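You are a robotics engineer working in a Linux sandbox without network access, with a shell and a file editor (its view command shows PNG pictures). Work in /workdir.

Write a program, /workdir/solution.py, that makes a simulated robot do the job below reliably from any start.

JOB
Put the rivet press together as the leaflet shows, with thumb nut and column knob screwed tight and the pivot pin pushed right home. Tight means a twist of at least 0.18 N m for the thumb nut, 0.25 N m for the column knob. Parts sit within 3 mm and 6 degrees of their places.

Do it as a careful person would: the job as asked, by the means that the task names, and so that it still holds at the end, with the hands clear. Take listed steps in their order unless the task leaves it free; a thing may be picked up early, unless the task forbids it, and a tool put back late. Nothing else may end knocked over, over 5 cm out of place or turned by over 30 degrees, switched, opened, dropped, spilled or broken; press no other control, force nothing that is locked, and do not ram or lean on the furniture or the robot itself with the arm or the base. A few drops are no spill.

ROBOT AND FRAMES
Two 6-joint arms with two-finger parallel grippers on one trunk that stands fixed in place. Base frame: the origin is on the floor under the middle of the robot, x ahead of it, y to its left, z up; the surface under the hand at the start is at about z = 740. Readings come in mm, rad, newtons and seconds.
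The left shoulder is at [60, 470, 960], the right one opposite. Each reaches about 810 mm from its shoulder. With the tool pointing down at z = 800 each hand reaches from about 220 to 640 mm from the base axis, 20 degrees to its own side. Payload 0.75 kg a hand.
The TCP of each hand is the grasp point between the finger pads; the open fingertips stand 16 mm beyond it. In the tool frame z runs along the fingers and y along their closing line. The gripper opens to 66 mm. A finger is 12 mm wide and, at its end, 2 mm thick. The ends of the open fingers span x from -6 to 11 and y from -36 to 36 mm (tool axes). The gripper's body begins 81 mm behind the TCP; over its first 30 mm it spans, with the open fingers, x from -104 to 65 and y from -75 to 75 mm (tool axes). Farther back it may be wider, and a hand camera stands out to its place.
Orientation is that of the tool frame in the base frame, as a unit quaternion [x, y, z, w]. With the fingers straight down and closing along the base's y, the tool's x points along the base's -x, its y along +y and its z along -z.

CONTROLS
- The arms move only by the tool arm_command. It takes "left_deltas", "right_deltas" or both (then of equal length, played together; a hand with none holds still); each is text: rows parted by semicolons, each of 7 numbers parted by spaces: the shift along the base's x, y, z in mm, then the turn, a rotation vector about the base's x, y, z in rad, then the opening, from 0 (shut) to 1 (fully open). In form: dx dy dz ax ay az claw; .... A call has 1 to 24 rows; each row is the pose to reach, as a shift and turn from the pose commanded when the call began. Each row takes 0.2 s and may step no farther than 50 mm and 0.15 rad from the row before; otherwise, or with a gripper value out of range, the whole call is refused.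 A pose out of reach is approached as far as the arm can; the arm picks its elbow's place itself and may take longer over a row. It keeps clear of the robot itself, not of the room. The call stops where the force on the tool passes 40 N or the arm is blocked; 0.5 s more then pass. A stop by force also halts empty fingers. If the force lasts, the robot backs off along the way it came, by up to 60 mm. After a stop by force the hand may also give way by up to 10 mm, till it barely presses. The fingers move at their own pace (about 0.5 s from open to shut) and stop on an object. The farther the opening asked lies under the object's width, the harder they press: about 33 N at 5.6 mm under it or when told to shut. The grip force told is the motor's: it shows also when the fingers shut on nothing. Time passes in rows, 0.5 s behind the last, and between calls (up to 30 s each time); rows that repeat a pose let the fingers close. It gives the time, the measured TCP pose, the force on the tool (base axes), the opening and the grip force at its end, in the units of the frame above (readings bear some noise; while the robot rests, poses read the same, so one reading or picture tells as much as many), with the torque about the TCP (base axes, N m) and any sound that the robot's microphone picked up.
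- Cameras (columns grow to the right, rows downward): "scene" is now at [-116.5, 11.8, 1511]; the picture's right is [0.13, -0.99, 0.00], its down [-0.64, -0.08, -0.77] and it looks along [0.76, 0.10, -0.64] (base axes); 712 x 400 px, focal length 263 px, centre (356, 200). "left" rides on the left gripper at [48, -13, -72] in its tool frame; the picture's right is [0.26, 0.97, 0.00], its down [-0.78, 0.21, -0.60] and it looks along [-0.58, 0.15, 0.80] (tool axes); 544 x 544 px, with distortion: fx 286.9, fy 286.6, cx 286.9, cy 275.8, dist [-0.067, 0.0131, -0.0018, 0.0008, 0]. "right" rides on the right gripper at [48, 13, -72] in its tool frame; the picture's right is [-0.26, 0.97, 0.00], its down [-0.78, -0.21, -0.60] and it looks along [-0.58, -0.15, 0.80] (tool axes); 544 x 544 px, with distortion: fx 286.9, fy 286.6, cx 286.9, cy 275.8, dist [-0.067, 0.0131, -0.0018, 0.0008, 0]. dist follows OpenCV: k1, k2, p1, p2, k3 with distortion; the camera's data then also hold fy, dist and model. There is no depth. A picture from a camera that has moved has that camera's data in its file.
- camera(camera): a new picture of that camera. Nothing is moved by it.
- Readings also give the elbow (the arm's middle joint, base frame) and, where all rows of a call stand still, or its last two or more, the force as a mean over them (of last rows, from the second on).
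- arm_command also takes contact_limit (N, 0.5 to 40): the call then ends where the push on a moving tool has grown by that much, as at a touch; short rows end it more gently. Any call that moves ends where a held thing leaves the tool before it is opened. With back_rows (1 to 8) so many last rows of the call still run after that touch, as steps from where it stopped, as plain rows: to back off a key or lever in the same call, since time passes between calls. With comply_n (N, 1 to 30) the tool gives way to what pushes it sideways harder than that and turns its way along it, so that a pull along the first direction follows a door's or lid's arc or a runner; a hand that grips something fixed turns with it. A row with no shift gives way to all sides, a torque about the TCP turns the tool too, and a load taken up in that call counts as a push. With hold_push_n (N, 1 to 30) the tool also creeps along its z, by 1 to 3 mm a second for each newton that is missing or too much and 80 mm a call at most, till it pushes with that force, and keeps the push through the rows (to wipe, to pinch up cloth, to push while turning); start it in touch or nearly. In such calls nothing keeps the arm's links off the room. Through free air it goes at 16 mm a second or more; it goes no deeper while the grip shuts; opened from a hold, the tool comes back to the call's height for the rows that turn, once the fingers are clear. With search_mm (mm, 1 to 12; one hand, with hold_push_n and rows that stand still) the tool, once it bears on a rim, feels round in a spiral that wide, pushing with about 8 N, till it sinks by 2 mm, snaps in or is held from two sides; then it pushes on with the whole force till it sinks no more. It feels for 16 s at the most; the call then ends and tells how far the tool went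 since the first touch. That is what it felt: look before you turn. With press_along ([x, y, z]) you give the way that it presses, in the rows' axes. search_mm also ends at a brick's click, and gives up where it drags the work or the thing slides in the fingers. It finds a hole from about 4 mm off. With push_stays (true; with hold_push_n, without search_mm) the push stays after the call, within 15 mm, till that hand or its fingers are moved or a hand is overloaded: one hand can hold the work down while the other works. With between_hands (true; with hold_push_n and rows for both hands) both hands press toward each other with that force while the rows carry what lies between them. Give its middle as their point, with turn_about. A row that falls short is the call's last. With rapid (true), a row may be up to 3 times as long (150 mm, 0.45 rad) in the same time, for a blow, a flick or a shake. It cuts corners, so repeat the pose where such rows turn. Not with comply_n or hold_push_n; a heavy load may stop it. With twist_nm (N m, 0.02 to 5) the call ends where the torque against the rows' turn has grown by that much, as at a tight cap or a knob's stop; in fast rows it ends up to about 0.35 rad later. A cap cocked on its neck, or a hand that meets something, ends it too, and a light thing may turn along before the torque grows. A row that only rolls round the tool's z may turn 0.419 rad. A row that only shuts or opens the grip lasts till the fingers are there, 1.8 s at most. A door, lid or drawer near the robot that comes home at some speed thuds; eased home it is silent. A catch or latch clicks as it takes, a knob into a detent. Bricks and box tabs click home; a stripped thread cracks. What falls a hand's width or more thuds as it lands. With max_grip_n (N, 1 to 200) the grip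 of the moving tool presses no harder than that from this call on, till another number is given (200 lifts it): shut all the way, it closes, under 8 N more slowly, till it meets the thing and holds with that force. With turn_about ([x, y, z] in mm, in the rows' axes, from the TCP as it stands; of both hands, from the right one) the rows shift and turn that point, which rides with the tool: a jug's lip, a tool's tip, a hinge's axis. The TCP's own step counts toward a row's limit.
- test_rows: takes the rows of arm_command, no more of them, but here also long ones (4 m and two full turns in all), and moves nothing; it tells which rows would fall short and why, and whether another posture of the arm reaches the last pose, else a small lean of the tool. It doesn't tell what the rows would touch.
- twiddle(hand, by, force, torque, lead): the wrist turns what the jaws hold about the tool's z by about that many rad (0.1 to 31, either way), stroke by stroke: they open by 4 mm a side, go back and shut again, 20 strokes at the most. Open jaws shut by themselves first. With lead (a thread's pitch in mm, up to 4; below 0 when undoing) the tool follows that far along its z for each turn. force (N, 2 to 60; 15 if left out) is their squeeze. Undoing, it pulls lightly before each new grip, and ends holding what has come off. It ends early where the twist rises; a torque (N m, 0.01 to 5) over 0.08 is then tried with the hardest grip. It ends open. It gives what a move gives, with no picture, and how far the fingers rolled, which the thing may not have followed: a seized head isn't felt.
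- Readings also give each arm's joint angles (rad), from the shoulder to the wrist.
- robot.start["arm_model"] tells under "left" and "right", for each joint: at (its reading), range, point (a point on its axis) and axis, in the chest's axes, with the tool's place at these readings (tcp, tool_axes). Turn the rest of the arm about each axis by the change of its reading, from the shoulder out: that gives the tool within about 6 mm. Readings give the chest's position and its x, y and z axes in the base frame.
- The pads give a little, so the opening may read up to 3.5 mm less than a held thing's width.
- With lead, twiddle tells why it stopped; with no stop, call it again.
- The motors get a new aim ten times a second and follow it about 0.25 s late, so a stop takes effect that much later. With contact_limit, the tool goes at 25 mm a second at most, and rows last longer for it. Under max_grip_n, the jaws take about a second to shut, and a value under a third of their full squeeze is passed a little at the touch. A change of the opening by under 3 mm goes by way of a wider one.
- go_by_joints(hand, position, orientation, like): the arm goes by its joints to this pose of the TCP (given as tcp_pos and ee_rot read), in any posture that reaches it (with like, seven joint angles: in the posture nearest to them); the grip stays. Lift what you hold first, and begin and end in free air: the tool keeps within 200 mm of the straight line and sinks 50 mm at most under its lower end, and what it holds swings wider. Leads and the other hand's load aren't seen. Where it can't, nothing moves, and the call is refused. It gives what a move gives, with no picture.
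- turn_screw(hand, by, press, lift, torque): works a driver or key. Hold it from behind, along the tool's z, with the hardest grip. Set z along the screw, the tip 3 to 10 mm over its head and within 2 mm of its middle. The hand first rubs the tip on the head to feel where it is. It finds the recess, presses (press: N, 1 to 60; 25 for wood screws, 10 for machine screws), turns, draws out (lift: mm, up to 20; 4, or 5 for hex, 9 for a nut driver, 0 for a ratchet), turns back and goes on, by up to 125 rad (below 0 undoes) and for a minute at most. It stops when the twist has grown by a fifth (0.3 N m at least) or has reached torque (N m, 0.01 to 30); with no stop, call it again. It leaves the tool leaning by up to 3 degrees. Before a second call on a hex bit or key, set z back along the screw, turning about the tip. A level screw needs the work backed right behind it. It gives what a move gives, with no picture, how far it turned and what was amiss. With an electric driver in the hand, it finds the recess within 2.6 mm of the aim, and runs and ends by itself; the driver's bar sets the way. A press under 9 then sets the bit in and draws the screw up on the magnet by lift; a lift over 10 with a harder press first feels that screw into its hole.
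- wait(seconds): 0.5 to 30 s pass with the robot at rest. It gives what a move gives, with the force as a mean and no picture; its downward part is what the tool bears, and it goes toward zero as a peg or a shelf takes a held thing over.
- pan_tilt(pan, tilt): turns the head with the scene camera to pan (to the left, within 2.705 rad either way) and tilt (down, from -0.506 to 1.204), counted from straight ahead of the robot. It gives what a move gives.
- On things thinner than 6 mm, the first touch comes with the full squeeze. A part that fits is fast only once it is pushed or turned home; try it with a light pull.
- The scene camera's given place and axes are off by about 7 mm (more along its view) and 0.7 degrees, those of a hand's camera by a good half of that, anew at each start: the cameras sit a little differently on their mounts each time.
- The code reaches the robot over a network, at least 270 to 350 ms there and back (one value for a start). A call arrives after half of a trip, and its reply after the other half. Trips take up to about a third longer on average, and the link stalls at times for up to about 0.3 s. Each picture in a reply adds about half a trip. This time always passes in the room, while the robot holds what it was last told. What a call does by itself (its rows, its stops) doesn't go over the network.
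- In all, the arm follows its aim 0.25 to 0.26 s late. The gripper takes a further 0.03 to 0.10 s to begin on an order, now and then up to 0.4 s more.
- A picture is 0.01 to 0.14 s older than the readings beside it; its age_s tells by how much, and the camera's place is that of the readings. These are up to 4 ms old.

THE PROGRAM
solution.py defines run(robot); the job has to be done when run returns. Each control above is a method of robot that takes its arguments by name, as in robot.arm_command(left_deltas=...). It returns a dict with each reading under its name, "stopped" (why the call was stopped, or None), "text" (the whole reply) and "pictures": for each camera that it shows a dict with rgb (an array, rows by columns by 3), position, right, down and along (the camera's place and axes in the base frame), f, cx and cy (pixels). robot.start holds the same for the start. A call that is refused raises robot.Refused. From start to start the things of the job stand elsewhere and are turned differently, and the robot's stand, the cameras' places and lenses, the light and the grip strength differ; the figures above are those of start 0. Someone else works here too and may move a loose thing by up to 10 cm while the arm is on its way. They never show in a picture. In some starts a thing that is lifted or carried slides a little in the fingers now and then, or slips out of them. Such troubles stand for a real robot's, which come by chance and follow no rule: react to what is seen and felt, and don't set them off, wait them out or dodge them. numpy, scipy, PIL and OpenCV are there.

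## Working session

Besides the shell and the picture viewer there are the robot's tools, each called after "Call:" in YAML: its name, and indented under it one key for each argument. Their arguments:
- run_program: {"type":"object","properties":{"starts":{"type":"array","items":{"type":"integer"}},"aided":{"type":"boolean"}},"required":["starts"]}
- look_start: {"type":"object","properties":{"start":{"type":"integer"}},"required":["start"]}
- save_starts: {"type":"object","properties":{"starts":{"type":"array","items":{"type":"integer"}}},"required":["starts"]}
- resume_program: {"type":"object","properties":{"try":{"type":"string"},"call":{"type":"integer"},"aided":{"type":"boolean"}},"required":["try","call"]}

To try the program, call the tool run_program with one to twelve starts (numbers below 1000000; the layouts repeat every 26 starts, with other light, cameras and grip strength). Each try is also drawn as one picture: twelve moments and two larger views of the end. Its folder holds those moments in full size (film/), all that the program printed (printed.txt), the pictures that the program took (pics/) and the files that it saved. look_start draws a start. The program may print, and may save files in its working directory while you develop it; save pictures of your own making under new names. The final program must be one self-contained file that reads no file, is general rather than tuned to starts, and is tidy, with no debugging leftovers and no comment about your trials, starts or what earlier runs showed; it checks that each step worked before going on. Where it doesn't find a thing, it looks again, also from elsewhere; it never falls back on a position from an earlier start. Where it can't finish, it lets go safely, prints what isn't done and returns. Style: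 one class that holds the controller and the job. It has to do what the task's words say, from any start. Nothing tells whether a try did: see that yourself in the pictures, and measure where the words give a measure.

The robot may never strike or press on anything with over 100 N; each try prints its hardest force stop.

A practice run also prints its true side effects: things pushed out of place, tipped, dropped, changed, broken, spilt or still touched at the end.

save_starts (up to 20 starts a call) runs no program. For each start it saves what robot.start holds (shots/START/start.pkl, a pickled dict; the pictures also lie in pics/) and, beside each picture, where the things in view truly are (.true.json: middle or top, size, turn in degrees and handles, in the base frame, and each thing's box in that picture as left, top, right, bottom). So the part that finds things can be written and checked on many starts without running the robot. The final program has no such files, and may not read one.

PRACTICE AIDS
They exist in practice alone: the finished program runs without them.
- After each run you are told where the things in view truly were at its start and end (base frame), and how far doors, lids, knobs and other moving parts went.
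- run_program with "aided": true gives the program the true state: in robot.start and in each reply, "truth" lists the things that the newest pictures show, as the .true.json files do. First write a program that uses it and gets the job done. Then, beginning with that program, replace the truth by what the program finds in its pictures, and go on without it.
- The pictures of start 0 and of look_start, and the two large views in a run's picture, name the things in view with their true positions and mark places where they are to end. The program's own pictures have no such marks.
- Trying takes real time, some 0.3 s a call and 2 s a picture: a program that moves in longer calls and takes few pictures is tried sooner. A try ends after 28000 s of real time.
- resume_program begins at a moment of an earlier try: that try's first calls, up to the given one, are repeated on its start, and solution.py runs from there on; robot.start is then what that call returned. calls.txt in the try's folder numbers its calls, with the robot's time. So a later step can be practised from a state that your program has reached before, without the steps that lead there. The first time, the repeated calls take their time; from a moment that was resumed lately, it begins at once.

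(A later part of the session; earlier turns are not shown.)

```bash
cd /workdir; cat src/a_geom.py src/b_see.py src/c_arm.py
```

```text
"""Assembles the rivet press with two soft arms, guided by the hand cameras.

Lengths are in mm and angles in rad. A pose is a 4 x 4 matrix in the base frame.
"""
import heapq
from contextlib import suppress
from itertools import islice
from types import SimpleNamespace as Record

import cv2
import numpy as np
from scipy.spatial import ConvexHull
from scipy.spatial.distance import cdist
from scipy.spatial.transform import Rotation

EX, EY, EZ = np.eye(3)
DEG = np.pi / 180


# ---------------------------------------------------------------- poses

def turn(vector):
    vector = np.asarray(vector, float)
    if vector.ndim == 1:
        return cv2.Rodrigues(vector)[0]
    return Rotation.from_rotvec(vector.reshape(-1, 3)).as_matrix().reshape(vector.shape + (3,))


def turn_vector(matrix):
    return Rotation.from_matrix(matrix).as_rotvec()


def pose(position=(0, 0, 0), axes=np.eye(3)):
    """One pose, or a stack of them if position or axes are stacked."""
    position, axes = np.asarray(position, float), np.asarray(axes, float)
    T = np.zeros(np.broadcast_shapes(position.shape[:-1], axes.shape[:-2]) + (4, 4))
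    T[..., :3, :3], T[..., :3, 3], T[..., 3, 3] = axes, position, 1
    return T


def spun(axis, angles):
    """Poses turned about an axis through the origin."""
    return pose(axes=turn(np.multiply.outer(angles, axis)))


def inverse(T):
    axes = np.swapaxes(T[..., :3, :3], -1, -2)
    return pose(-(axes @ T[..., :3, 3:])[..., 0], axes)


def apply(T, points):
    points = np.asarray(points, float)
    origin = T[..., None, :3, 3] if points.ndim > 1 else T[..., :3, 3]
    return points @ np.swapaxes(T[..., :3, :3], -1, -2) + origin


def shifted(T, shift):
    return pose(T[..., :3, 3] + shift, T[..., :3, :3])


def nudged(T, step):
    """T shifted by step[:3] and turned about its own origin by step[3:], both in base axes."""
    return pose(T[:3, 3] + step[..., :3], turn(step[..., 3:]) @ T[:3, :3])


def difference(A, B):
    """The step that nudges B onto A."""
    return np.r_[A[:3, 3] - B[:3, 3], turn_vector(A[:3, :3] @ B[:3, :3].T)]


def between(A, B, count):
    """Poses on the straight way from A to B, without A."""
    return nudged(A, np.outer(np.arange(1, count + 1) / count, difference(B, A)))


def lever_arm(offset):
    """Maps the nudge of a body to that of a frame which is fixed to it at the offset."""
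    A = np.eye(6)
    A[:3, 3:] = cross(np.eye(3), offset).T
    return A


def unit(v):
    v = np.asarray(v, float)
    return v / np.maximum(np.linalg.norm(v, axis=-1, keepdims=True), 1e-12)


def norm(v):
    return float(np.linalg.norm(v))


def cross(a, b):
    return a[..., [1, 2, 0]] * b[..., [2, 0, 1]] - a[..., [2, 0, 1]] * b[..., [1, 2, 0]]


def angle_between(a, b):
    return float(np.arccos(np.clip(unit(a) @ unit(b), -1, 1)))


def aligning(a, b):
    """The least rotation that takes direction a to direction b."""
    axis = cross(unit(a), unit(b))
    if norm(axis) < 1e-9:
        axis = cross(unit(a), EX if abs(unit(a)[0]) < 0.9 else EY)
    return turn(unit(axis) * angle_between(a, b))


# ---------------------------------------------------------------- shapes

def box(xs, ys, zs, paint=None, bevel=0.0):
    """A block between the given bounds; without paint it is a hole."""
    low, high = np.array([xs, ys, zs], float).T
    return Record(round=False, T=pose((low + high) / 2), half=(high - low) / 2, paint=paint, bevel=bevel)


def rod(start, end, diameter, paint=None, bevel=0.0):
    """A cylinder between two points; without paint it is a bore."""
    start, end = np.array(start, float), np.array(end, float)
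    half = np.array([diameter, diameter, norm(end - start)]) / 2
    return Record(round=True, T=pose((start + end) / 2, aligning(EZ, end - start)), half=half, paint=paint,
                  bevel=bevel)


def post(x, y, zs, diameter, paint=None, bevel=0.0):
    return rod((x, y, zs[0]), (x, y, zs[1]), diameter, paint, bevel)


def piece_distance(piece, points):
    """Signed distance of points from one piece."""
    d = np.abs((points - piece.T[:3, 3]) @ piece.T[:3, :3])
    if piece.round:
        d = np.stack([np.hypot(d[:, 0], d[:, 1]) - piece.half[0], d[:, 2] - piece.half[2]], 1)
    else:
        d = d - piece.half
    return np.sqrt((np.maximum(d, 0) ** 2).sum(1)) + np.minimum(d.max(1), 0)


def filled(pieces, points):
    solid = np.any([piece_distance(p, points) < 0 for p in pieces if p.paint], 0)
    for p in pieces:
        if not p.paint:
            solid &= piece_distance(p, points) > 0
    return solid


def piece_edges(piece, step):
    """Rows of (point, normal of one face, normal of the other) along the edges of a piece."""
    rows = []
    if piece.round:
        a = np.linspace(0, 2 * np.pi, max(14, int(2 * np.pi * piece.half[0] / step)), endpoint=False)
        out = np.stack([np.cos(a), np.sin(a), 0 * a], 1)
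        for up in (EZ, -EZ):
            rows.append(np.stack([(out + up) * piece.half, out, up + 0 * out], 1))
    else:
        for k in range(3):
            n = max(2, int(2 * piece.half[k] / step))
            along = np.outer((np.arange(n) + 0.5) / n * 2 - 1, np.eye(3)[k])
            for one in np.outer((1, -1), np.eye(3)[k - 1]):
                for other in np.outer((1, -1), np.eye(3)[k - 2]):
                    rows.append(np.stack([(along + one + other) * piece.half, one + 0 * along,
                                          other + 0 * along], 1))
    rows = np.vstack(rows) @ piece.T[:3, :3].T
    rows[:, 0] += piece.T[:3, 3]
    return rows


def piece_skin(piece, step=8.0):
    """Points spread over the surface of a piece."""
    x, y, z = (np.linspace(-1, 1, int(2 * h / step) + 2) for h in piece.half)
    if piece.round:
        a = np.linspace(0, 2 * np.pi, 12, endpoint=False)
        points = np.array([(np.cos(t), np.sin(t), h) for t in a for h in z])
    else:
        points = np.stack(np.meshgrid(x, y, z), -1).reshape(-1, 3)
        points = points[np.abs(points).max(1) == 1]
    return apply(piece.T, points * piece.half)


def shape(step, *pieces):
    """A body made of pieces, with points every step mm along its true edges."""
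    rows = [piece_edges(p, min(step, 0.5 * p.half.max())) for p in pieces]
    owner = np.concatenate([np.full(len(r), i) for i, r in enumerate(rows)])
    point, one, other = np.vstack(rows).transpose(1, 0, 2)
    around = sum(filled(pieces, point + 0.2 * (a * one + b * other)).astype(int) for a in (1, -1) for b in (1, -1))
    keep = around % 2 == 1
    bevel = np.array([p.bevel for p in pieces])[owner] * (around == 1)
    low, high = point.min(0), point.max(0)
    return Record(pieces=pieces, step=step, point=point[keep], one=one[keep], other=other[keep],
                  bevel=bevel[keep], owner=owner[keep], convex=around[keep] == 1, bounds=box(*zip(low, high)),
                  middle=(low + high) / 2, radius=norm(high - low) / 2,
                  skin=np.vstack([piece_skin(p) for p in pieces if p.paint]))


def body_distance(body, T, points, within):
    """Distance of points from the body at T; beyond `within` it is only a lower bound."""
    local = (points - T[:3, 3]) @ T[:3, :3]
    distance = piece_distance(body.bounds, local)
    near = distance < within
    if near.any():
        distance[near] = np.min([piece_distance(p, local[near]) for p in body.pieces if p.paint], 0)
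    return distance


def solid(corners):
    """A convex solid: its corners and the planes of its faces."""
    hull = ConvexHull(corners)
    return Record(corners=hull.points[hull.vertices], faces=hull.points[hull.simplices],
                  planes=np.unique(hull.equations.round(4), axis=0))


def solid_distance(body, points):
    return (points @ body.planes[:, :3].T + body.planes[:, 3]).max(1)


def behind_solid(body, eye, points, margin):
    """Which points a convex solid, grown by the margin, hides from the eye."""
    start = body.planes[:, :3] @ eye + body.planes[:, 3] - margin
    rate = (points - eye) @ body.planes[:, :3].T
    crossing = -start / np.where(np.abs(rate) < 1e-9, 1e-9, rate)
    enter = np.where(rate < 0, crossing, 0).max(1)
    return enter < np.where(rate < 0, 1, crossing).min(1).clip(max=1)


def ray_span(piece, eye, rays):
    """Where rays from eye enter and leave a piece, in units of their length."""
    o = (eye - piece.T[:3, 3]) @ piece.T[:3, :3]
    d = rays @ piece.T[:3, :3]
    d = np.where(np.abs(d) < 1e-9, 1e-9, d)
    a, b = (-piece.half - o) / d, (piece.half - o) / d
    near, far = np.minimum(a, b), np.maximum(a, b)
    if not piece.round:
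        return near.max(1), far.min(1)
    flat = d[:, 0] ** 2 + d[:, 1] ** 2
    mid = -(d[:, :2] @ o[:2]) / flat
    square = mid ** 2 - (o[:2] @ o[:2] - piece.half[0] ** 2) / flat
    root = np.where(square > 0, np.sqrt(np.abs(square)), -1.0)
    return np.maximum(near[:, 2], mid - root), np.minimum(far[:, 2], mid + root)


def first_hit(body, eye, rays):
    """How far along each ray the body is met (inf if not), and which piece is met."""
    holes = [ray_span(p, eye, rays) for p in body.pieces if not p.paint]
    depth, owner = np.full(len(rays), np.inf), np.full(len(rays), -1)
    for i, p in enumerate(body.pieces):
        if p.paint:
            near, far = ray_span(p, eye, rays)
            for a, b in holes:
                near = np.where((a <= near + 1e-4) & (b > near), b, near)
            hit = (near < far - 1e-4) & (near > 0) & (near < depth)
            depth[hit], owner[hit] = near[hit], i
    return depth, owner


def outline(body, eye):
    """Edge points of a body that an eye in its frame sees: points, tangents, outward normals, pieces, rim flags."""
    view = unit(eye - body.point)
    a, b = (view * body.one).sum(1), (view * body.other).sum(1)
    rim = (a * b < 0) & body.convex
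    out = unit(np.where(rim[:, None], np.abs(b)[:, None] * body.one + np.abs(a)[:, None] * body.other,
                        body.one + body.other))
    keep = ~body.convex | (np.maximum(a, b) > 0)
    points = body.point + body.bevel[:, None] * (out - body.one - body.other)
    rows = [(body.point[keep], points[keep], cross(body.one, body.other)[keep], out[keep], body.owner[keep],
             rim[keep])]
    for i, p in enumerate(body.pieces):
        o = (eye - p.T[:3, 3]) @ p.T[:3, :3]
        if p.round and p.paint and np.hypot(o[0], o[1]) > p.half[0]:
            n = max(3, int(2 * p.half[2] / min(body.step, 2.5)))
            along = np.outer(((np.arange(n) + 0.5) / n * 2 - 1) * (p.half[2] - p.bevel), EZ)
            for side in (1, -1):
                a = np.arctan2(o[1], o[0]) + side * np.arccos(p.half[0] / np.hypot(o[0], o[1]))
                out = np.array([np.cos(a), np.sin(a), 0])
                points = apply(p.T, along + p.half[0] * out)
                rows.append((points, points, np.tile(p.T[:3, 2], (n, 1)), np.tile(p.T[:3, :3] @ out, (n, 1)),
                             np.full(n, i), np.ones(n, bool)))
    sharp, *columns = [np.concatenate(c) for c in zip(*rows)]
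    rays = sharp - eye
    seen = first_hit(body, eye, rays)[0] > 1 - 2.0 / np.linalg.norm(rays, axis=1)
    return [c[seen] for c in columns]
from a_geom import *


# ---------------------------------------------------------------- pictures

def develop(picture):
    """Undistorts a picture and prepares its colours and edges for measuring."""
    K = np.array([[picture["f"], 0, picture["cx"]], [0, picture.get("fy", picture["f"]), picture["cy"]], [0, 0, 1.0]])
    rgb = np.ascontiguousarray(picture["rgb"])
    if "dist" in picture:
        maps = cv2.initUndistortRectifyMap(K, np.array(picture["dist"], float), None, K, rgb.shape[1::-1],
                                           cv2.CV_32FC1)
        rgb = cv2.remap(rgb, *maps, cv2.INTER_CUBIC, borderMode=cv2.BORDER_REPLICATE)
    smooth = cv2.GaussianBlur(rgb.astype(np.float32), (0, 0), 0.7)
    light = cv2.GaussianBlur(smooth.mean(2), (0, 0), 5.0)[..., None] + 40
    gx, gy = (cv2.Scharr(smooth, -1, *order, scale=1 / 32) / np.sqrt(light * 140) * 140 for order in ((1, 0), (0, 1)))
    tensor = np.dstack([(gx * gx).sum(2), (gx * gy).sum(2), (gy * gy).sum(2)])
    U, _, V = np.linalg.svd(np.stack([picture["right"], picture["down"], picture["along"]], 1))
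    told = pose(picture["position"], U @ V)
    return Record(rgb=rgb, smooth=smooth, tensor=tensor, f=np.diag(K)[:2].copy(), centre=K[:2, 2].copy(), told=told,
                  T=told, clear=np.ones(rgb.shape[:2], bool), maps={}, screens=[])


def project(view, points):
    local = (points - view.T[:3, 3]) @ view.T[:3, :3]
    return local[..., :2] / np.maximum(local[..., 2:], 1) * view.f + view.centre, local[..., 2]


def rays_of(view, pixels):
    flat = (np.asarray(pixels, float) - view.centre) / view.f
    return np.concatenate([flat, np.ones_like(flat[..., :1])], -1) @ view.T[:3, :3].T


def in_sight(view, pixels, depth):
    height, width = view.clear.shape
    u, v = np.rint(pixels[..., 0]).astype(int), np.rint(pixels[..., 1]).astype(int)
    inside = (u > 2) & (u < width - 3) & (v > 2) & (v < height - 3) & (depth > 20)
    return inside & view.clear[np.clip(v, 0, height - 1), np.clip(u, 0, width - 1)]


def sample(image, pixels):
    return cv2.remap(image, pixels.astype(np.float32), None, cv2.INTER_LINEAR, borderMode=cv2.BORDER_REPLICATE)


def crosswise(tensor, nx, ny):
    """Strength of the edges whose normal is (nx, ny)."""
    across = tensor[..., 0] * nx * nx + 2 * tensor[..., 1] * nx * ny + tensor[..., 2] * ny * ny
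    along = tensor[..., 0] + tensor[..., 2] - across
    return np.sqrt(np.maximum(across - 2 * along, 0))


def trace(view, points, tangents):
    """Pixels of edge points, the edge normals there, and how far each moves along that normal per mm."""
    pixels, depth = project(view, points)
    step = project(view, points + 0.1 * tangents)[0] - pixels
    normal = unit(np.stack([step[:, 1], -step[:, 0]], 1))
    scaled = normal * view.f
    slope = np.c_[scaled, -((pixels - view.centre) * normal).sum(1)] / np.maximum(depth, 1)[:, None]
    return pixels, depth, normal, slope @ view.T[:3, :3].T


def edge_offsets(view, pixels, normal, spread):
    """How far along its normal the picture's edge lies from each pixel, and how much that can be trusted."""
    reach = np.ceil(2.5 * spread + 1)
    s = np.arange(-reach, reach + 0.1, 0.5 if spread < 2 else 1.0)
    side = np.stack([normal[:, 1], -normal[:, 0]], 1)[:, None]
    line = pixels[:, None] + s[None, :, None] * normal[:, None]
    tensor = (sample(view.tensor, line + side) + sample(view.tensor, line) + sample(view.tensor, line - side)) / 3
    g = crosswise(tensor, normal[:, :1], normal[:, 1:])
    before, here, after = g[:, :-2], g[:, 1:-1], g[:, 2:]
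    peak = (here >= before) & (here > after)
    where = s[1:-1] + (s[1] - s[0]) * 0.5 * (after - before) / np.maximum(2 * here - before - after, 1e-6) * peak
    weight = peak * here ** 2 / (here ** 2 + 36) * np.exp(-0.5 * (where / spread) ** 2)
    total = weight.sum(1)
    return (weight * where).sum(1) / np.maximum(total, 1e-9), np.minimum(total, 1)


def edge_maps(view, blur):
    """For each of 12 edge directions, how near an edge of that direction each pixel is (0 to 1)."""
    if blur not in view.maps:
        maps = []
        size = 2 * int(blur) + 1
        for a in np.arange(12) * np.pi / 12:
            g = crosswise(view.tensor, np.float32(np.cos(a)), np.float32(np.sin(a))) ** 2
            g = g / (g + 36) * view.clear
            if size > 1:
                g = cv2.dilate(g, cv2.getStructuringElement(cv2.MORPH_ELLIPSE, (size, size)))
            maps.append((255 * cv2.GaussianBlur(g, (0, 0), 0.5 + 0.5 * blur)).astype(np.uint8))
        view.maps[blur] = np.array(maps)
    return view.maps[blur]


def direction_bins(normal):
    return np.rint(np.arctan2(normal[:, 1], normal[:, 0]) / np.pi * 12).astype(int) % 12


def hidden_by(body, T, eye, points, slack=1.5):
    """Which points the body at T hides from the eye."""
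    rays = points - eye
    length = np.linalg.norm(rays, axis=1)
    to_body = apply(T, body.middle) - eye
    along = rays @ to_body / length
    near = (to_body @ to_body - along ** 2 < body.radius ** 2) & (along - body.radius < length)
    hidden = np.zeros(len(points), bool)
    if near.any():
        depth = first_hit(body, apply(inverse(T), eye), rays[near] @ T[:3, :3])[0]
        hidden[near] = depth < 1 - slack / length[near]
    return hidden


def in_the_open(eye, points, others, screens):
    """Which points no (body, pose) of others and no (solid, pose) of screens hides from the eye."""
    free = np.ones(len(points), bool)
    for body, T in others:
        if free.any():
            free[free] = ~hidden_by(body, T, eye, points[free])
    for screen, T in screens:
        if free.any():
            back = inverse(T)
            free[free] = ~behind_solid(screen, apply(back, eye), apply(back, points[free]), 1.5)
    return free


def visible_edges(view, body, T, others=()):
    """The body's edge points (in its own frame) that the view shows, given other (body, pose) pairs."""
    eye = view.T[:3, 3]
    points, tangents, out, owner, rim = outline(body, apply(inverse(T), eye))
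    world = apply(T, points)
    keep = in_sight(view, *project(view, world))
    keep[keep] = in_the_open(eye, world[keep], others, view.screens)
    return Record(points=points[keep], tangents=tangents[keep], out=out[keep], owner=owner[keep], rim=rim[keep],
                  weight=np.where(rim[keep], 1.0, 0.6), share=keep.mean() if len(keep) else 0.0)


def edge_scores(view, edges, poses, blur):
    """How well edge points match the picture if their body stands at each of several like poses."""
    pick = np.linspace(0, len(edges.points) - 1, min(len(edges.points), 120)).astype(int)
    T = poses[0]
    bins = direction_bins(trace(view, apply(T, edges.points[pick]), edges.tangents[pick] @ T[:3, :3].T)[2])
    pixels = np.rint(project(view, apply(poses, edges.points[pick]))[0]).astype(int)
    height, width = view.clear.shape
    values = edge_maps(view, blur)[bins, pixels[..., 1].clip(0, height - 1), pixels[..., 0].clip(0, width - 1)]
    return values @ edges.weight[pick] / 255


def pixel_doubt(view, edges, T, cov):
    """How many pixels the edges may lie off, if the body's pose has this covariance."""
    points = apply(T, edges.points)
    slope = trace(view, points, edges.tangents @ T[:3, :3].T)[3]
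    J = np.c_[slope, cross(points - T[:3, 3], slope)]
    return float(np.sqrt(((J @ cov) * J).sum(1).mean()))


def hunt(sights, T, cov, doubt):
    """The nudge of T, drawn from cov, that lays the edges of (view, edges) pairs best on the pictures."""
    random = np.random.default_rng(0)
    root = np.linalg.cholesky(cov + 1e-12 * np.eye(6))
    best, scale = np.zeros((1, 6)), 1.3
    while doubt * scale > 1:
        draws = np.vstack([best, best[random.integers(len(best), size=1500)] + scale * random.normal(size=(1500, 6))])
        blur = min((1, 2, 4, 8), key=lambda b: abs(b - doubt * scale / 4))
        poses = nudged(T, draws @ root.T)
        score = sum(edge_scores(view, edges, poses, blur) for view, edges in sights)
        score /= sum(min(len(edges.points), 120) for _, edges in sights)
        best = draws[np.argsort(0.002 * (draws ** 2).sum(1) - score)[:25]]
        scale *= 0.4
    return root @ best[0]


def fit_pose(views, body, start, cov, others=()):
    """The pose of a body, near start by cov, that fits the edges in the views; None if they hardly show it."""
    def sights_at(T):
        sights = [(view, visible_edges(view, body, T, others)) for view in views]
        return [(view, edges) for view, edges in sights if len(edges.points) > 10]

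    T, sights = start, sights_at(start)
    if not sights:
        return None
    doubt = max(pixel_doubt(view, edges, T, cov) for view, edges in sights)
    if doubt > 1.2:
        T = nudged(T, hunt(sights, T, cov, doubt))
    prior = np.linalg.inv(cov)
    for spread in (3, 2, 2, 1.4, 1.4, 1, 1)[0 if doubt > 8 else 1:]:
        A, b = prior.copy(), prior @ difference(start, T)
        found = expected = 0.0
        sights = sights_at(T)
        for view, edges in sights:
            points = apply(T, edges.points)
            pixels, depth, normal, slope = trace(view, points, edges.tangents @ T[:3, :3].T)
            offset, trust = edge_offsets(view, pixels, normal, spread)
            J = np.c_[slope, cross(points - T[:3, 3], slope)]
            blur = (0.6 * spread) ** 2 + (0.25 * view.f[0] / depth) ** 2
            weight = trust * edges.weight / blur * min(0.7, 50 / len(points))
            A += J.T @ (J * weight[:, None])
            b += J.T @ (weight * offset)
            found += trust @ edges.weight
            expected += edges.weight.sum()
        if not sights:
            return None
        T = nudged(T, np.linalg.solve(A, b))
    step = difference(T, start)
    return Record(T=T, step=step, cov=np.linalg.inv(A), match=found / expected, amount=expected, doubt=doubt,
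                  surprise=float(np.sqrt(step @ prior @ step)), share=max(edges.share for _, edges in sights))
from b_see import *


# ---------------------------------------------------------------- arms

SHOULDER = np.array([60.0, 470.0, 960.0])
UPPER_ARM, FOREARM, TOOL_LENGTH = np.array([60.0, 0.0, 300.0]), 300.0, 199.7
FLANGE = np.array([[0, 0, 1], [0, 1, 0], [-1, 0, 0.0]])
# The joints are the waist, shoulder, elbow, forearm roll, wrist pitch and wrist roll, kept off their stops.
JOINTS_LOW = np.array([-2.0, -1.2, 0.44, -2.2, 0.3, -2.9])
JOINTS_HIGH = np.array([2.0, 1.15, 2.7, 2.2, 2.05, 2.9])
JOINT_STIFFNESS = np.array([150.0, 300.0, 300.0, 150.0, 170.0, 100.0])  # N m / rad
JOINT_FRICTION = np.array([3.0, 19.0, 9.0, 3.0, 4.5, 4.0]) / 1000  # how far a joint trails its aim
JOINT_SAG = np.array([0.0, -18.0, -6.0, 0.0, -3.0, 0.0]) / 1000  # how far its aim has to lead it against its weight
SHOULDER_TORQUE, GRAVITY = 11.7, 9.81
DOWN = np.diag([-1.0, 1.0, -1.0])


def links(shoulder, q):
    """The tool's pose at these joint angles, and a point and the direction of each joint's axis."""
    waist = turn(EZ * q[0])
    elbow = shoulder + waist @ turn(EY * q[1]) @ UPPER_ARM
    forearm = waist @ turn(EY * (q[1] + q[2] - np.pi / 2))
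    wrist = elbow + FOREARM * forearm[:, 0]
    pitched = forearm @ turn(EX * q[3]) @ turn(EY * q[4])
    return Record(tool=pose(wrist + TOOL_LENGTH * pitched[:, 0], pitched @ turn(EX * q[5]) @ FLANGE),
                  points=np.array([shoulder, shoulder, elbow, wrist, wrist, wrist]),
                  axes=np.array([EZ, waist[:, 1], waist[:, 1], forearm[:, 0], pitched[:, 1], pitched[:, 0]]))


def joint_angles(shoulder, T):
    """Joint angles for one tool pose or a stack; out of reach the elbow comes out stretched."""
    x, y, z = np.moveaxis(T[..., :3, 3] - TOOL_LENGTH * T[..., :3, 2] - shoulder, -1, 0)
    upper, crank = norm(UPPER_ARM), np.arctan2(UPPER_ARM[0], UPPER_ARM[2])
    waist = np.arctan2(y, x)
    bend = np.arccos(np.clip((x * x + y * y + z * z - upper ** 2 - FOREARM ** 2) / (2 * upper * FOREARM), -1, 1))
    lean = np.arctan2(np.hypot(x, y), z) - np.arctan2(FOREARM * np.sin(bend), upper + FOREARM * np.cos(bend))
    M = (spun(EY, np.pi / 2 - lean - bend) @ spun(EZ, -waist) @ T)[..., :3, :3] @ FLANGE.T
    return np.stack([waist, lean - crank, bend + crank, np.arctan2(M[..., 1, 0], -M[..., 2, 0]),
                     np.arccos(np.clip(M[..., 0, 0], -1, 1)), np.arctan2(M[..., 0, 1], M[..., 0, 2])], -1)


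def strain(q):
    """How awkward a posture is: 0 at ease, growing toward the limits, inf beyond them."""
    margin = np.minimum(q - JOINTS_LOW, JOINTS_HIGH - q)
    cost = (np.maximum(1 - margin / 0.35, 0) ** 2).sum(-1) + 0.15 * q[..., 3] ** 2 + 0.03 * q[..., 5] ** 2
    return np.where(margin.min(-1) > 0, cost, np.inf)


def shoulder_reserve(q, mass):
    """How much more torque (N m) the shoulder has than it needs to raise the arm with a load, for a stack too."""
    lean, slope = q[..., 1], q[..., 1] + q[..., 2] - np.pi / 2
    elbow = UPPER_ARM[2] * np.sin(lean) + UPPER_ARM[0] * np.cos(lean)
    wrist = elbow + FOREARM * np.cos(slope)
    tool = wrist + TOOL_LENGTH * (np.cos(slope) * np.cos(q[..., 4]) - np.sin(slope) * np.sin(q[..., 4]) * np.cos(q[..., 3]))
    return SHOULDER_TORQUE - (0.75 * elbow + 0.6 * wrist + (0.6 + mass) * tool) * GRAVITY / 1000


def leverage(arm, point):
    """How a point of the tool moves and turns with each joint (6 x 6)."""
    return np.c_[cross(arm.axes, point - arm.points), arm.axes].T


# ---------------------------------------------------------------- hands

FULL_GAP = 66.0
PAD = np.array([2.7, 0.0, 12.0])  # where the fingers pinch, in the tool frame
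LEFT_CAMERA = pose((48.2, -12.75, -71.9), turn(turn_vector([[0.2557, -0.776, -0.5768], [0.9668, 0.2052, 0.1528],
                                                            [0, -0.5966, 0.8025]])))
RIGHT_CAMERA = np.diag([1, -1, 1, 1.0]) @ LEFT_CAMERA @ np.diag([-1, 1, 1, 1.0])
# A finger's straight edges and its solids, with the jaws shut; the other finger is its mirror image.
FINGER_LINES = np.array([[(7.5, 0.0, 16.8), (-2.1, 0.0, 16.5)], [(-2.2, 0.0, 15.8), (-26.1, 6.6, -50.6)],
                         [(7.6, 1.8, 17.8), (17.6, 23.1, -31.8)], [(1.6, 1.9, -0.8), (-17.4, 7.0, -54.0)]])
FINGER = [solid(corners) for corners in (
    [(7.6, 0, 16.5), (-2.2, 0, 16.5), (7.6, 1.6, 16.5), (-2.2, 1.6, 16.5), (-27.5, 7, -50), (-25.5, 7, -57),
     (17.5, 6, -36), (16.5, 25, -32), (17.5, 8, -58)],
    [(17.5, 6, -36), (16.5, 25, -32), (26.5, 6, -47), (28.5, 7, -53), (24.5, 7, -59), (24.5, 28, -45),
     (26.5, 28, -52), (22.5, 28, -58)],
    [(19.5, 7, -56), (-19.5, 7, -56), (19.5, 7, -80), (-19.5, 7, -80), (19.5, 28, -56), (19.5, 28, -80)])]
# The rail, the camera, the housing on the back of the hand and the wrist.
PALM = [solid([(x, y, z) for x in xs for y in ys for z in zs]) for xs, ys, zs in (
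    ((-23, 23), (-76, 76), (-100, -70)), ((23, 65), (-26, 26), (-105, -69)), ((-105, -23), (-25, 25), (-140, -84)),
    ((-40, 40), (-42, 42), (-225, -100)))]


def skin_of(solids):
    """Points on the solids of a hand, closest together toward the fingertips."""
    weights = np.array([(i, j, 32 - i - j) for i in range(33) for j in range(33 - i)]) / 32
    points = np.vstack([s.corners for s in solids] + [weights @ face for s in solids for face in s.faces])
    cell = np.select([points[:, 2] > -4, points[:, 2] > -40, points[:, 2] > -68], [3.0, 6.0, 10.0], 15.0)
    first = np.unique(np.c_[np.floor(points / cell[:, None]), cell], axis=0, return_index=True)[1]
    return points[first]


FINGER_SKIN, PALM_SKIN = skin_of(FINGER), skin_of(PALM)


def finger_frames(gap):
    return [pose(EY * side * gap / 2, np.diag([1, side, 1])) for side in (1, -1)]


def hand_skin(gap):
    """Points on the hand (tool frame), and the extra berth that each needs for its distance from the pads."""
    points = np.vstack([apply(T, FINGER_SKIN) for T in finger_frames(gap)] + [PALM_SKIN])
    return points, 0.05 * np.maximum(PAD[2] - 10 - points[:, 2], 0)


def hand_solids(tool, gap):
    return [(s, tool @ T) for T in finger_frames(gap) for s in FINGER] + [(s, tool) for s in PALM]


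def mask_fingers(view, tool, gap):
    covered = np.zeros(view.clear.shape, np.uint8)
    for part, T in hand_solids(tool, gap)[:2 * len(FINGER)]:
        pixels = np.clip(project(view, apply(T, part.corners))[0], -3000, 3000)
        cv2.fillConvexPoly(covered, cv2.convexHull(np.rint(pixels).astype(np.int32)), 1)
    view.clear = cv2.dilate(covered, np.ones((9, 9), np.uint8)) == 0


def camera_mount(view, nominal, gap):
    """Where a camera really sits on its hand, from the edges of the fingers in its picture."""
    along = np.linspace(0.06, 0.94, 30)[:, None]
    lines = [apply(T, a + (b - a) * along[::4 if norm(b - a) < 20 else 1])
             for a, b in FINGER_LINES for T in finger_frames(gap)]
    points = np.vstack(lines)
    tangents = np.vstack([np.tile(unit(line[-1] - line[0]), (len(line), 1)) for line in lines])
    prior = np.diag([1 / 2.5 ** 2] * 3 + [1 / 0.005 ** 2] * 3)
    view.T = nominal
    for spread in np.repeat([12, 8, 5, 3, 2, 1, 1, 0.7], 2):
        pixels, depth, normal, slope = trace(view, points, tangents)
        offset, trust = edge_offsets(view, pixels, normal, spread)
        weight = 0.3 * trust * in_sight(view, pixels, depth) / spread ** 2
        J = -np.c_[slope, cross(points - view.T[:3, 3], slope)]
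        view.T = nudged(view.T, np.linalg.solve(prior + J.T @ (J * weight[:, None]),
                                                prior @ difference(nominal, view.T) + J.T @ (weight * offset)))
    return view.T
```

```bash
cd /workdir; cat src/d_parts.py src/e_state.py
```

```text
from c_arm import *


# ---------------------------------------------------------------- the press

TABLE = 740.0
BOARD = 8.8
PLATFORM = shape(200, box((-200, 190), (-650, 650), (TABLE, 840), "black"))

BODIES = {
    "foot": shape(5, box((-60, 60), (-90, 90), (2, 24), "teal", 2), box((-11, 11), (44, 66), (24, 116), "steel", 1),
                  post(0, 55, (116, 130), 7.8, "steel", 1), post(0, -50, (24, 40), 32, "teal", 0.3),
                  post(0, -50, (24, 40), 12.4), post(-42, -5, (24, 35), 6, "steel", 1),
                  post(42, -5, (24, 40), 5.8, "steel", 1)),
    "die board": shape(8, box((-125, 125), (-100, 100), (0, BOARD), "board", 0.5),
                       box((35, 65), (-80, -50), (BOARD, 20), "wood"),
                       box((-80, -40), (-69, -56), (BOARD, 17), "wood"),
                       post(50, 0, (BOARD, 17), 5, "wood"), post(50, 60, (BOARD, 17), 7, "wood")),
    "ram board": shape(8, box((-125, 125), (-100, 100), (0, BOARD), "board", 0.5),
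                       box((-28, 8), (42, 78), (BOARD, 39), "wood"), post(-10, 0, (BOARD, 17), 14, "wood", 1),
                       box((62.5, 67.5), (59, 82.5), (BOARD, 16.5), "wood"),
                       box((82.5, 87.5), (59, 82.5), (BOARD, 16.5), "wood"),
                       box((68, 82), (18, 32), (BOARD, 17), "wood"), box((2, 14), (-69, -61), (BOARD, 16.5), "wood"),
                       box((-37, -31), (-74, -56), (BOARD, 26), "wood"),
                       box((-15, -9), (-74, -56), (BOARD, 26), "wood")),
    "die": shape(2, post(0, 0, (0, 14), 11.6, "brass", 0.5), post(0, 0, (14, 28), 22, "brass", 0.7)),
    "guide": shape(3, box((-53, 53), (-8, 14), (0, 8), "orange"), box((-22, 22), (-14, -8), (0, 32), "orange", 0.5),
                   post(-42, 3, (0, 8), 7), post(42, 3, (0, 8), 7)),
    "thumb nut": shape(2, post(0, 0, (0, 24), 14, "steel"), post(0, 0, (24, 36), 26.5, "steel")),
    "spacer": shape(3, box((-18, 18), (-18, 18), (0, 64), "steel"), box((-11.4, 11.4), (-11.4, 11.4), (0, 64))),
    "head": shape(4, box((-18, 18), (-73, 73), (0, 32), "teal"), box((-11.4, 11.4), (41.1, 63.9), (0, 32)),
                  box((-16, -7.8), (-31.7, 1.1), (32, 87.3), "teal"), box((7.8, 16), (-31.7, 1.1), (32, 87.3), "teal"),
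                  box((-7.8, 7.8), (-31.7, 1.1), (32, 68.3), "teal"), box((-7.8, 7.8), (-28.2, -2.4), (63, 68.3)),
                  post(0, -52.5, (32, 35), 30.7, "teal"), post(0, -52.5, (32, 35), 24.7),
                  post(0, -52.5, (0, 32), 14.6), rod((-16, -15.3, 75.3), (16, -15.3, 75.3), 9)),
    "knob": shape(2.5, post(0, 0, (0, 14), 29.6, "black"), post(0, 0, (14, 30), 37.3, "black")),
    "spring": shape(2, post(0, 0, (0.5, 26), 21, "steel", 1), post(0, 0, (0.5, 26), 17)),
    "ram": shape(2.5, post(0, 0, (0, 9), 10.5, "brass"), post(0, 0, (9, 78), 13.8, "steel", 0.5),
                 post(0, 0, (78, 90), 24.5, "black", 1)),
    "lever": shape(3, box((-6.9, 6.9), (59, 83), (0, 24), "black"), box((-6.8, 6.8), (14.4, 59), (8.2, 24), "black"),
                   rod((0, 15.4, 20), (0, -25.5, 40), 9.4, "steel"), rod((0, -25, 40), (0, -77.5, 67), 17.8, "red"),
                   rod((-6.9, 71, 12), (6.9, 71, 12), 9)),
    "pin": shape(2, post(0, 0, (0, 38), 7.8, "steel", 1), post(0, 0, (38, 54), 17.4, "brass")),
}

# Turns that leave a part as it is.
UNIQUE = pose()[None]
ROUND = spun(EZ, np.arange(24) * np.pi / 12)


def reversible(turns, height):
    return np.vstack([turns, turns @ pose(height * EZ, turn(EX * np.pi))])


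def leaning(*degrees):
    """The upward direction, in its own frame, of a round part whose axis leans that much."""
    return [turn(EY * angle * DEG) @ EZ for angle in degrees]


def part(on, seat, depth, pinches, twins, rests, lead=(0, 0, 0), way=EZ, pitch=None, twist=None, mass=0.08, push=3.0):
    """A part's seat on another, how far out along `way` its point `lead` meets the rim, its pinches and its rests.

    A pinch is (point, closing axis, width, cost); a rest is the part's own direction that points up.
    """
    return Record(on=on, seat=seat, depth=depth, pinches=pinches, twins=twins, rests=rests, lead=lead, way=way,
                  pitch=pitch, twist=twist, mass=mass, push=push)


# The parts in the order of the leaflet.
PARTS = {
    "die": part("foot", pose((0, -50, 26)), 14, [((0, 0, 22.5), EX, 22, 0), ((0, 0, 5), EX, 11.6, 1)], ROUND,
                leaning(0, 90, 180)),
    "guide": part("foot", pose((0, -8, 24)), 16,
                  [((0, -11, 22), EY, 6, 0.8), ((0, -11, 22), EX, 44, 0), ((0, -11, 7), EX, 44, 1.5)],
                  UNIQUE, [EZ, EY, -EY], lead=(42, 3, 0)),
    "thumb nut": part("foot", pose((42, -5, 32)), 8, [((0, 0, 30), EX, 26.5, 0), ((0, 0, 12), EX, 14, 1)], ROUND,
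                      leaning(0, 75, 90, 180), pitch=1.0, twist=0.18),
    "spacer": part("foot", pose((0, 55, 24)), 92, [((0, 0, 48), EX, 36, 0), ((0, 0, 34), EX, 36, 0.2)],
                   reversible(ROUND[::6], 64), [EZ, EX], mass=0.15),
    "head": part("foot", pose((0, 2.5, 88)), 28, [((0, -7, 52), EX, 32, 0), ((0, -15.3, 48), EY, 32.8, 1)],
                 UNIQUE, [EZ, EX, -EX], lead=(0, 52.5, 0), mass=0.46),
    "knob": part("foot", pose((0, 55, 120)), 10, [((0, 0, 22), EX, 37.3, 0)], ROUND, leaning(0, 75, 90, 180),
                 pitch=1.25, twist=0.25),
    "spring": part("head", pose((0, -52.5, 32)), 3, [((0, 0, 17), EX, 21, 0)], reversible(ROUND, 26.5),
                   leaning(0, 90)),
    "ram": part("head", pose((0, -52.5, -19)), 77, [((0, 0, 85), EX, 24.5, 0), ((0, 0, 62), EX, 13.8, 0.5)],
                ROUND, leaning(0, 86, 180)),
    "lever": part("head", pose((0, -86.3, 63.3)), 24, [((0, 30, 18), EX, 13.6, 0)], UNIQUE, [EZ, EX, -EX],
                  lead=(0, 71, 0)),
    "pin": part("head", pose((-22, -15.3, 75.3), turn(EY * np.pi / 2)), 38, [((0, 0, 47), EX, 17.4, 0)],
                ROUND, leaning(90, 83, 180), way=EX, push=7.0),
}
SPARE = 14.0  # how much wider than a part the fingers are opened around it
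RUN_UP = 40.0  # how far the hand stands back before it takes a part


def resting(body, up, yaws=0.0):
    """Poses of a body that rests on z = 0 with its middle over the origin and `up` pointing up."""
    T = pose(axes=aligning(up, EZ))
    return spun(EZ, yaws) @ shifted(T, -np.r_[apply(T, body.middle)[:2], apply(T, body.point)[:, 2].min()])


def grips_of(body, pinches):
    """The tool poses, in a body's frame, in which the hand can come, pinch it and touch it nowhere else."""
    rows = []
    for point, axis, width, cost in pinches:
        shut, wide = hand_skin(width)[0], hand_skin(width + SPARE)[0]
        swept = np.vstack([wide - back * EZ for back in np.linspace(0, RUN_UP, 6)])
        for side in (1, -1):
            first = np.array([cross(side * axis, -EZ), side * axis, -EZ]).T
            for pitch in np.arange(-180, 180, 10) * DEG:
                T = pose(point, first @ turn(EY * pitch)) @ pose(-PAD)
                if (body_distance(body, pose(), apply(T, shut), 3).min() > -0.6
                        and body_distance(body, pose(), apply(T, swept), 5).min() > 3):
                    rows.append((T, width, cost, abs(pitch) < 1e-6))
    return Record(**dict(zip(("T", "width", "cost", "axial"), map(np.array, zip(*rows)))))
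from d_parts import *


# ---------------------------------------------------------------- the job

# What a hand's readings may be off by: joint zeros, tool and shoulder places, stray (which changes as the arm
# moves) and the camera's mount.
HAND_DOUBT = np.r_[np.array([1.3, 0.8, 0.9, 4.5, 2.0, 2.5]) * DEG, [3.0, 2.0, 6.0], [2.0] * 3,
                   [0.7] * 3, [0.3 * DEG] * 3, [0.3] * 3, [0.15 * DEG] * 3]
STRAY = np.arange(12, 18)
GRIP_DOUBT = np.array([0.8, 0.8, 0.8, 1.5 * DEG, 3 * DEG, 1.5 * DEG])  # how a part may shift about the pads
SCAN = 2 * np.pi * np.minimum(np.arange(24) / 22, 1)  # phases of one to and fro that ends at rest
STROKE = 2.7  # how far the wrist rolls either way when screwing


class Setback(Exception):
    """A step that did not work out."""


class RivetPressJob:
    """Drives both arms, keeps track of hands and parts with a Kalman filter, and does the assembly."""

    def __init__(self, robot):
        self.robot = robot
        self.hands = []
        for side, name, nominal in ((1, "left", LEFT_CAMERA), (-1, "right", RIGHT_CAMERA)):
            mount = camera_mount(develop(robot.start["pictures"][name]), nominal, robot.start[name + "_finger_gap"])
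            self.hands.append(Record(
                name=name, side=side, shoulder=SHOULDER * (1, side, 1), mount=mount, error=np.zeros(24),
                slots=24 * len(self.hands) + np.arange(24), read=None, aim=None, opening=FULL_GAP, load=None,
                sag=JOINT_SAG.copy(), friction=JOINT_FRICTION.copy(), going=np.zeros(6), give=np.zeros(6)))
        self.things = {name: Record(name=name, body=body, T=None, holder=None, slots=48 + 6 * i + np.arange(6))
                       for i, (name, body) in enumerate(BODIES.items())}
        self.grips = {name: grips_of(BODIES[name], part.pinches) for name, part in PARTS.items()}
        self.cov = np.diag(np.r_[HAND_DOUBT, HAND_DOUBT, np.ones(6 * len(BODIES))] ** 2)
        self.note(robot.start)

    # ------------------------------------------------------------ where hands and things are

    def other(self, hand):
        return self.hands[hand is self.hands[0]]

    def note(self, reply):
        """Takes in the readings of a reply."""
        for hand in self.hands:
            read = pose(reply[hand.name + "_tcp_pos"], Rotation.from_quat(reply[hand.name + "_ee_rot"]).as_matrix())
            if hand.read is not None:
                moved = difference(read, hand.read)
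                kept = np.exp(-max(norm(moved[:3]) + 150 * norm(moved[3:]) - 0.6, 0) / 200)
                stray = hand.slots[STRAY]
                hand.error[STRAY] *= kept
                self.cov[stray] *= kept
                self.cov[:, stray] *= kept
                self.cov[stray, stray] += (1 - kept ** 2) * HAND_DOUBT[STRAY] ** 2
            hand.read, hand.q = read, joint_angles(hand.shoulder, read)
            hand.gap = reply[hand.name + "_finger_gap"]
            hand.force = np.array(reply.get(hand.name + "_mean force", reply[hand.name + "_ft_force"]))
            hand.twist = -float(read[:3, 2] @ reply[hand.name + "_torque"])
        return reply

    def tool(self, hand, q=None, error=None):
        """Where the tool truly is at the given joint readings (by default the present ones)."""
        q, error = hand.q if q is None else q, hand.error if error is None else error
        return nudged(links(hand.shoulder + error[9:12], q + error[:6]).tool @ pose(error[6:9]), error[STRAY])

    def camera(self, hand, error=None):
        error = hand.error if error is None else error
        return self.tool(hand, error=error) @ nudged(hand.mount, error[18:])

    def posture(self, hand, T):
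        """The joint readings at which the tool truly is at T (one pose or a stack)."""
        stray = hand.error[STRAY]
        T = pose(T[..., :3, 3] - stray[:3], turn(-stray[3:]) @ T[..., :3, :3]) @ pose(-hand.error[6:9])
        return joint_angles(hand.shoulder + hand.error[9:12], T) - hand.error[:6]

    def place(self, thing):
        """A thing's pose in the base frame; that of a held thing is kept in the tool frame."""
        return self.tool(thing.holder) @ thing.T if thing.holder else thing.T

    def believe(self, thing, T, cov, holder=None):
        """Starts afresh with a thing at the base frame pose T."""
        back = inverse(self.tool(holder)) if holder else np.eye(4)
        axes = np.kron(np.eye(2), back[:3, :3])
        thing.T, thing.holder = back @ T, holder
        self.cov[thing.slots] = self.cov[:, thing.slots] = 0
        self.cov[np.ix_(thing.slots, thing.slots)] = axes @ cov @ axes.T

    def standing(self, *without):
        """(body, pose) of each thing whose place is known."""
        return [(t.body, self.place(t)) for t in self.things.values()
                if t.T is not None and not any(t is w for w in without)]

    def sensitivity(self, hand, frame):
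        """How frame(hand, error=...) is nudged by each entry of the filter's state."""
        J, T = np.zeros((6, len(self.cov))), frame(hand)
        for slot, step in zip(hand.slots, 1e-4 * np.eye(24)):
            J[:, slot] = difference(frame(hand, error=hand.error + step), T) / 1e-4
        return J

    def correct(self, change):
        for hand in self.hands:
            hand.error += change[hand.slots]
        for thing in self.things.values():
            if thing.T is not None:
                thing.T = nudged(thing.T, change[thing.slots])

    def snap(self, hand):
        """A new picture from a hand's camera."""
        view = develop(self.robot.camera(camera=hand.name)["pictures"][hand.name])
        view.hand, view.T, view.fits = hand, self.camera(hand), {}
        mask_fingers(view, self.tool(hand), hand.gap)
        return view

    def measure(self, view, thing):
        """Corrects hands and things by what the picture shows of one thing; tells whether it was seen."""
        hand, mate = view.hand, self.other(view.hand)
        for last in (False, True):
            view.T, T = self.camera(hand), self.place(thing)
            view.screens = hand_solids(self.tool(mate), mate.gap)
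            H = -lever_arm(T[:3, 3] - view.T[:3, 3]) @ self.sensitivity(hand, self.camera)
            if thing.holder:
                tool = self.tool(thing.holder)
                H += lever_arm(T[:3, 3] - tool[:3, 3]) @ self.sensitivity(thing.holder, self.tool)
            H[:, thing.slots] = np.kron(np.eye(2), tool[:3, :3] if thing.holder else np.eye(3))
            doubt = H @ self.cov @ H.T
            fit = view.fits[thing.name] = fit_pose([view], thing.body, T, doubt, self.standing(thing))
            if fit is None or fit.match < 0.35 or fit.share < 0.15 or fit.surprise > 6:
                return False
            gain = self.cov @ H.T @ np.linalg.inv(doubt)
            self.correct(gain @ fit.step)
            if last or norm(fit.step[:3]) < 8:
                self.cov -= gain @ (doubt - fit.cov) @ gain.T
                self.cov = (self.cov + self.cov.T) / 2
                view.T = self.camera(hand)
                return True

    def look(self, hand):
        """Takes a picture and measures every known thing in it, the largest first."""
        view = self.snap(hand)
        sizes = {}
        for thing in self.things.values():
            if thing.T is not None:
                T = self.place(thing)
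                distance = norm(apply(T, thing.body.middle) - view.T[:3, 3])
                share = in_sight(view, *project(view, apply(T, thing.body.point))).mean()
                if share > 0.15 and distance < 450:
                    sizes[thing.name] = share * thing.body.radius / distance
        view.seen = {name for name in sorted(sizes, key=sizes.get, reverse=True)
                     if self.measure(view, self.things[name])}
        view.maps = {}
        return view
```

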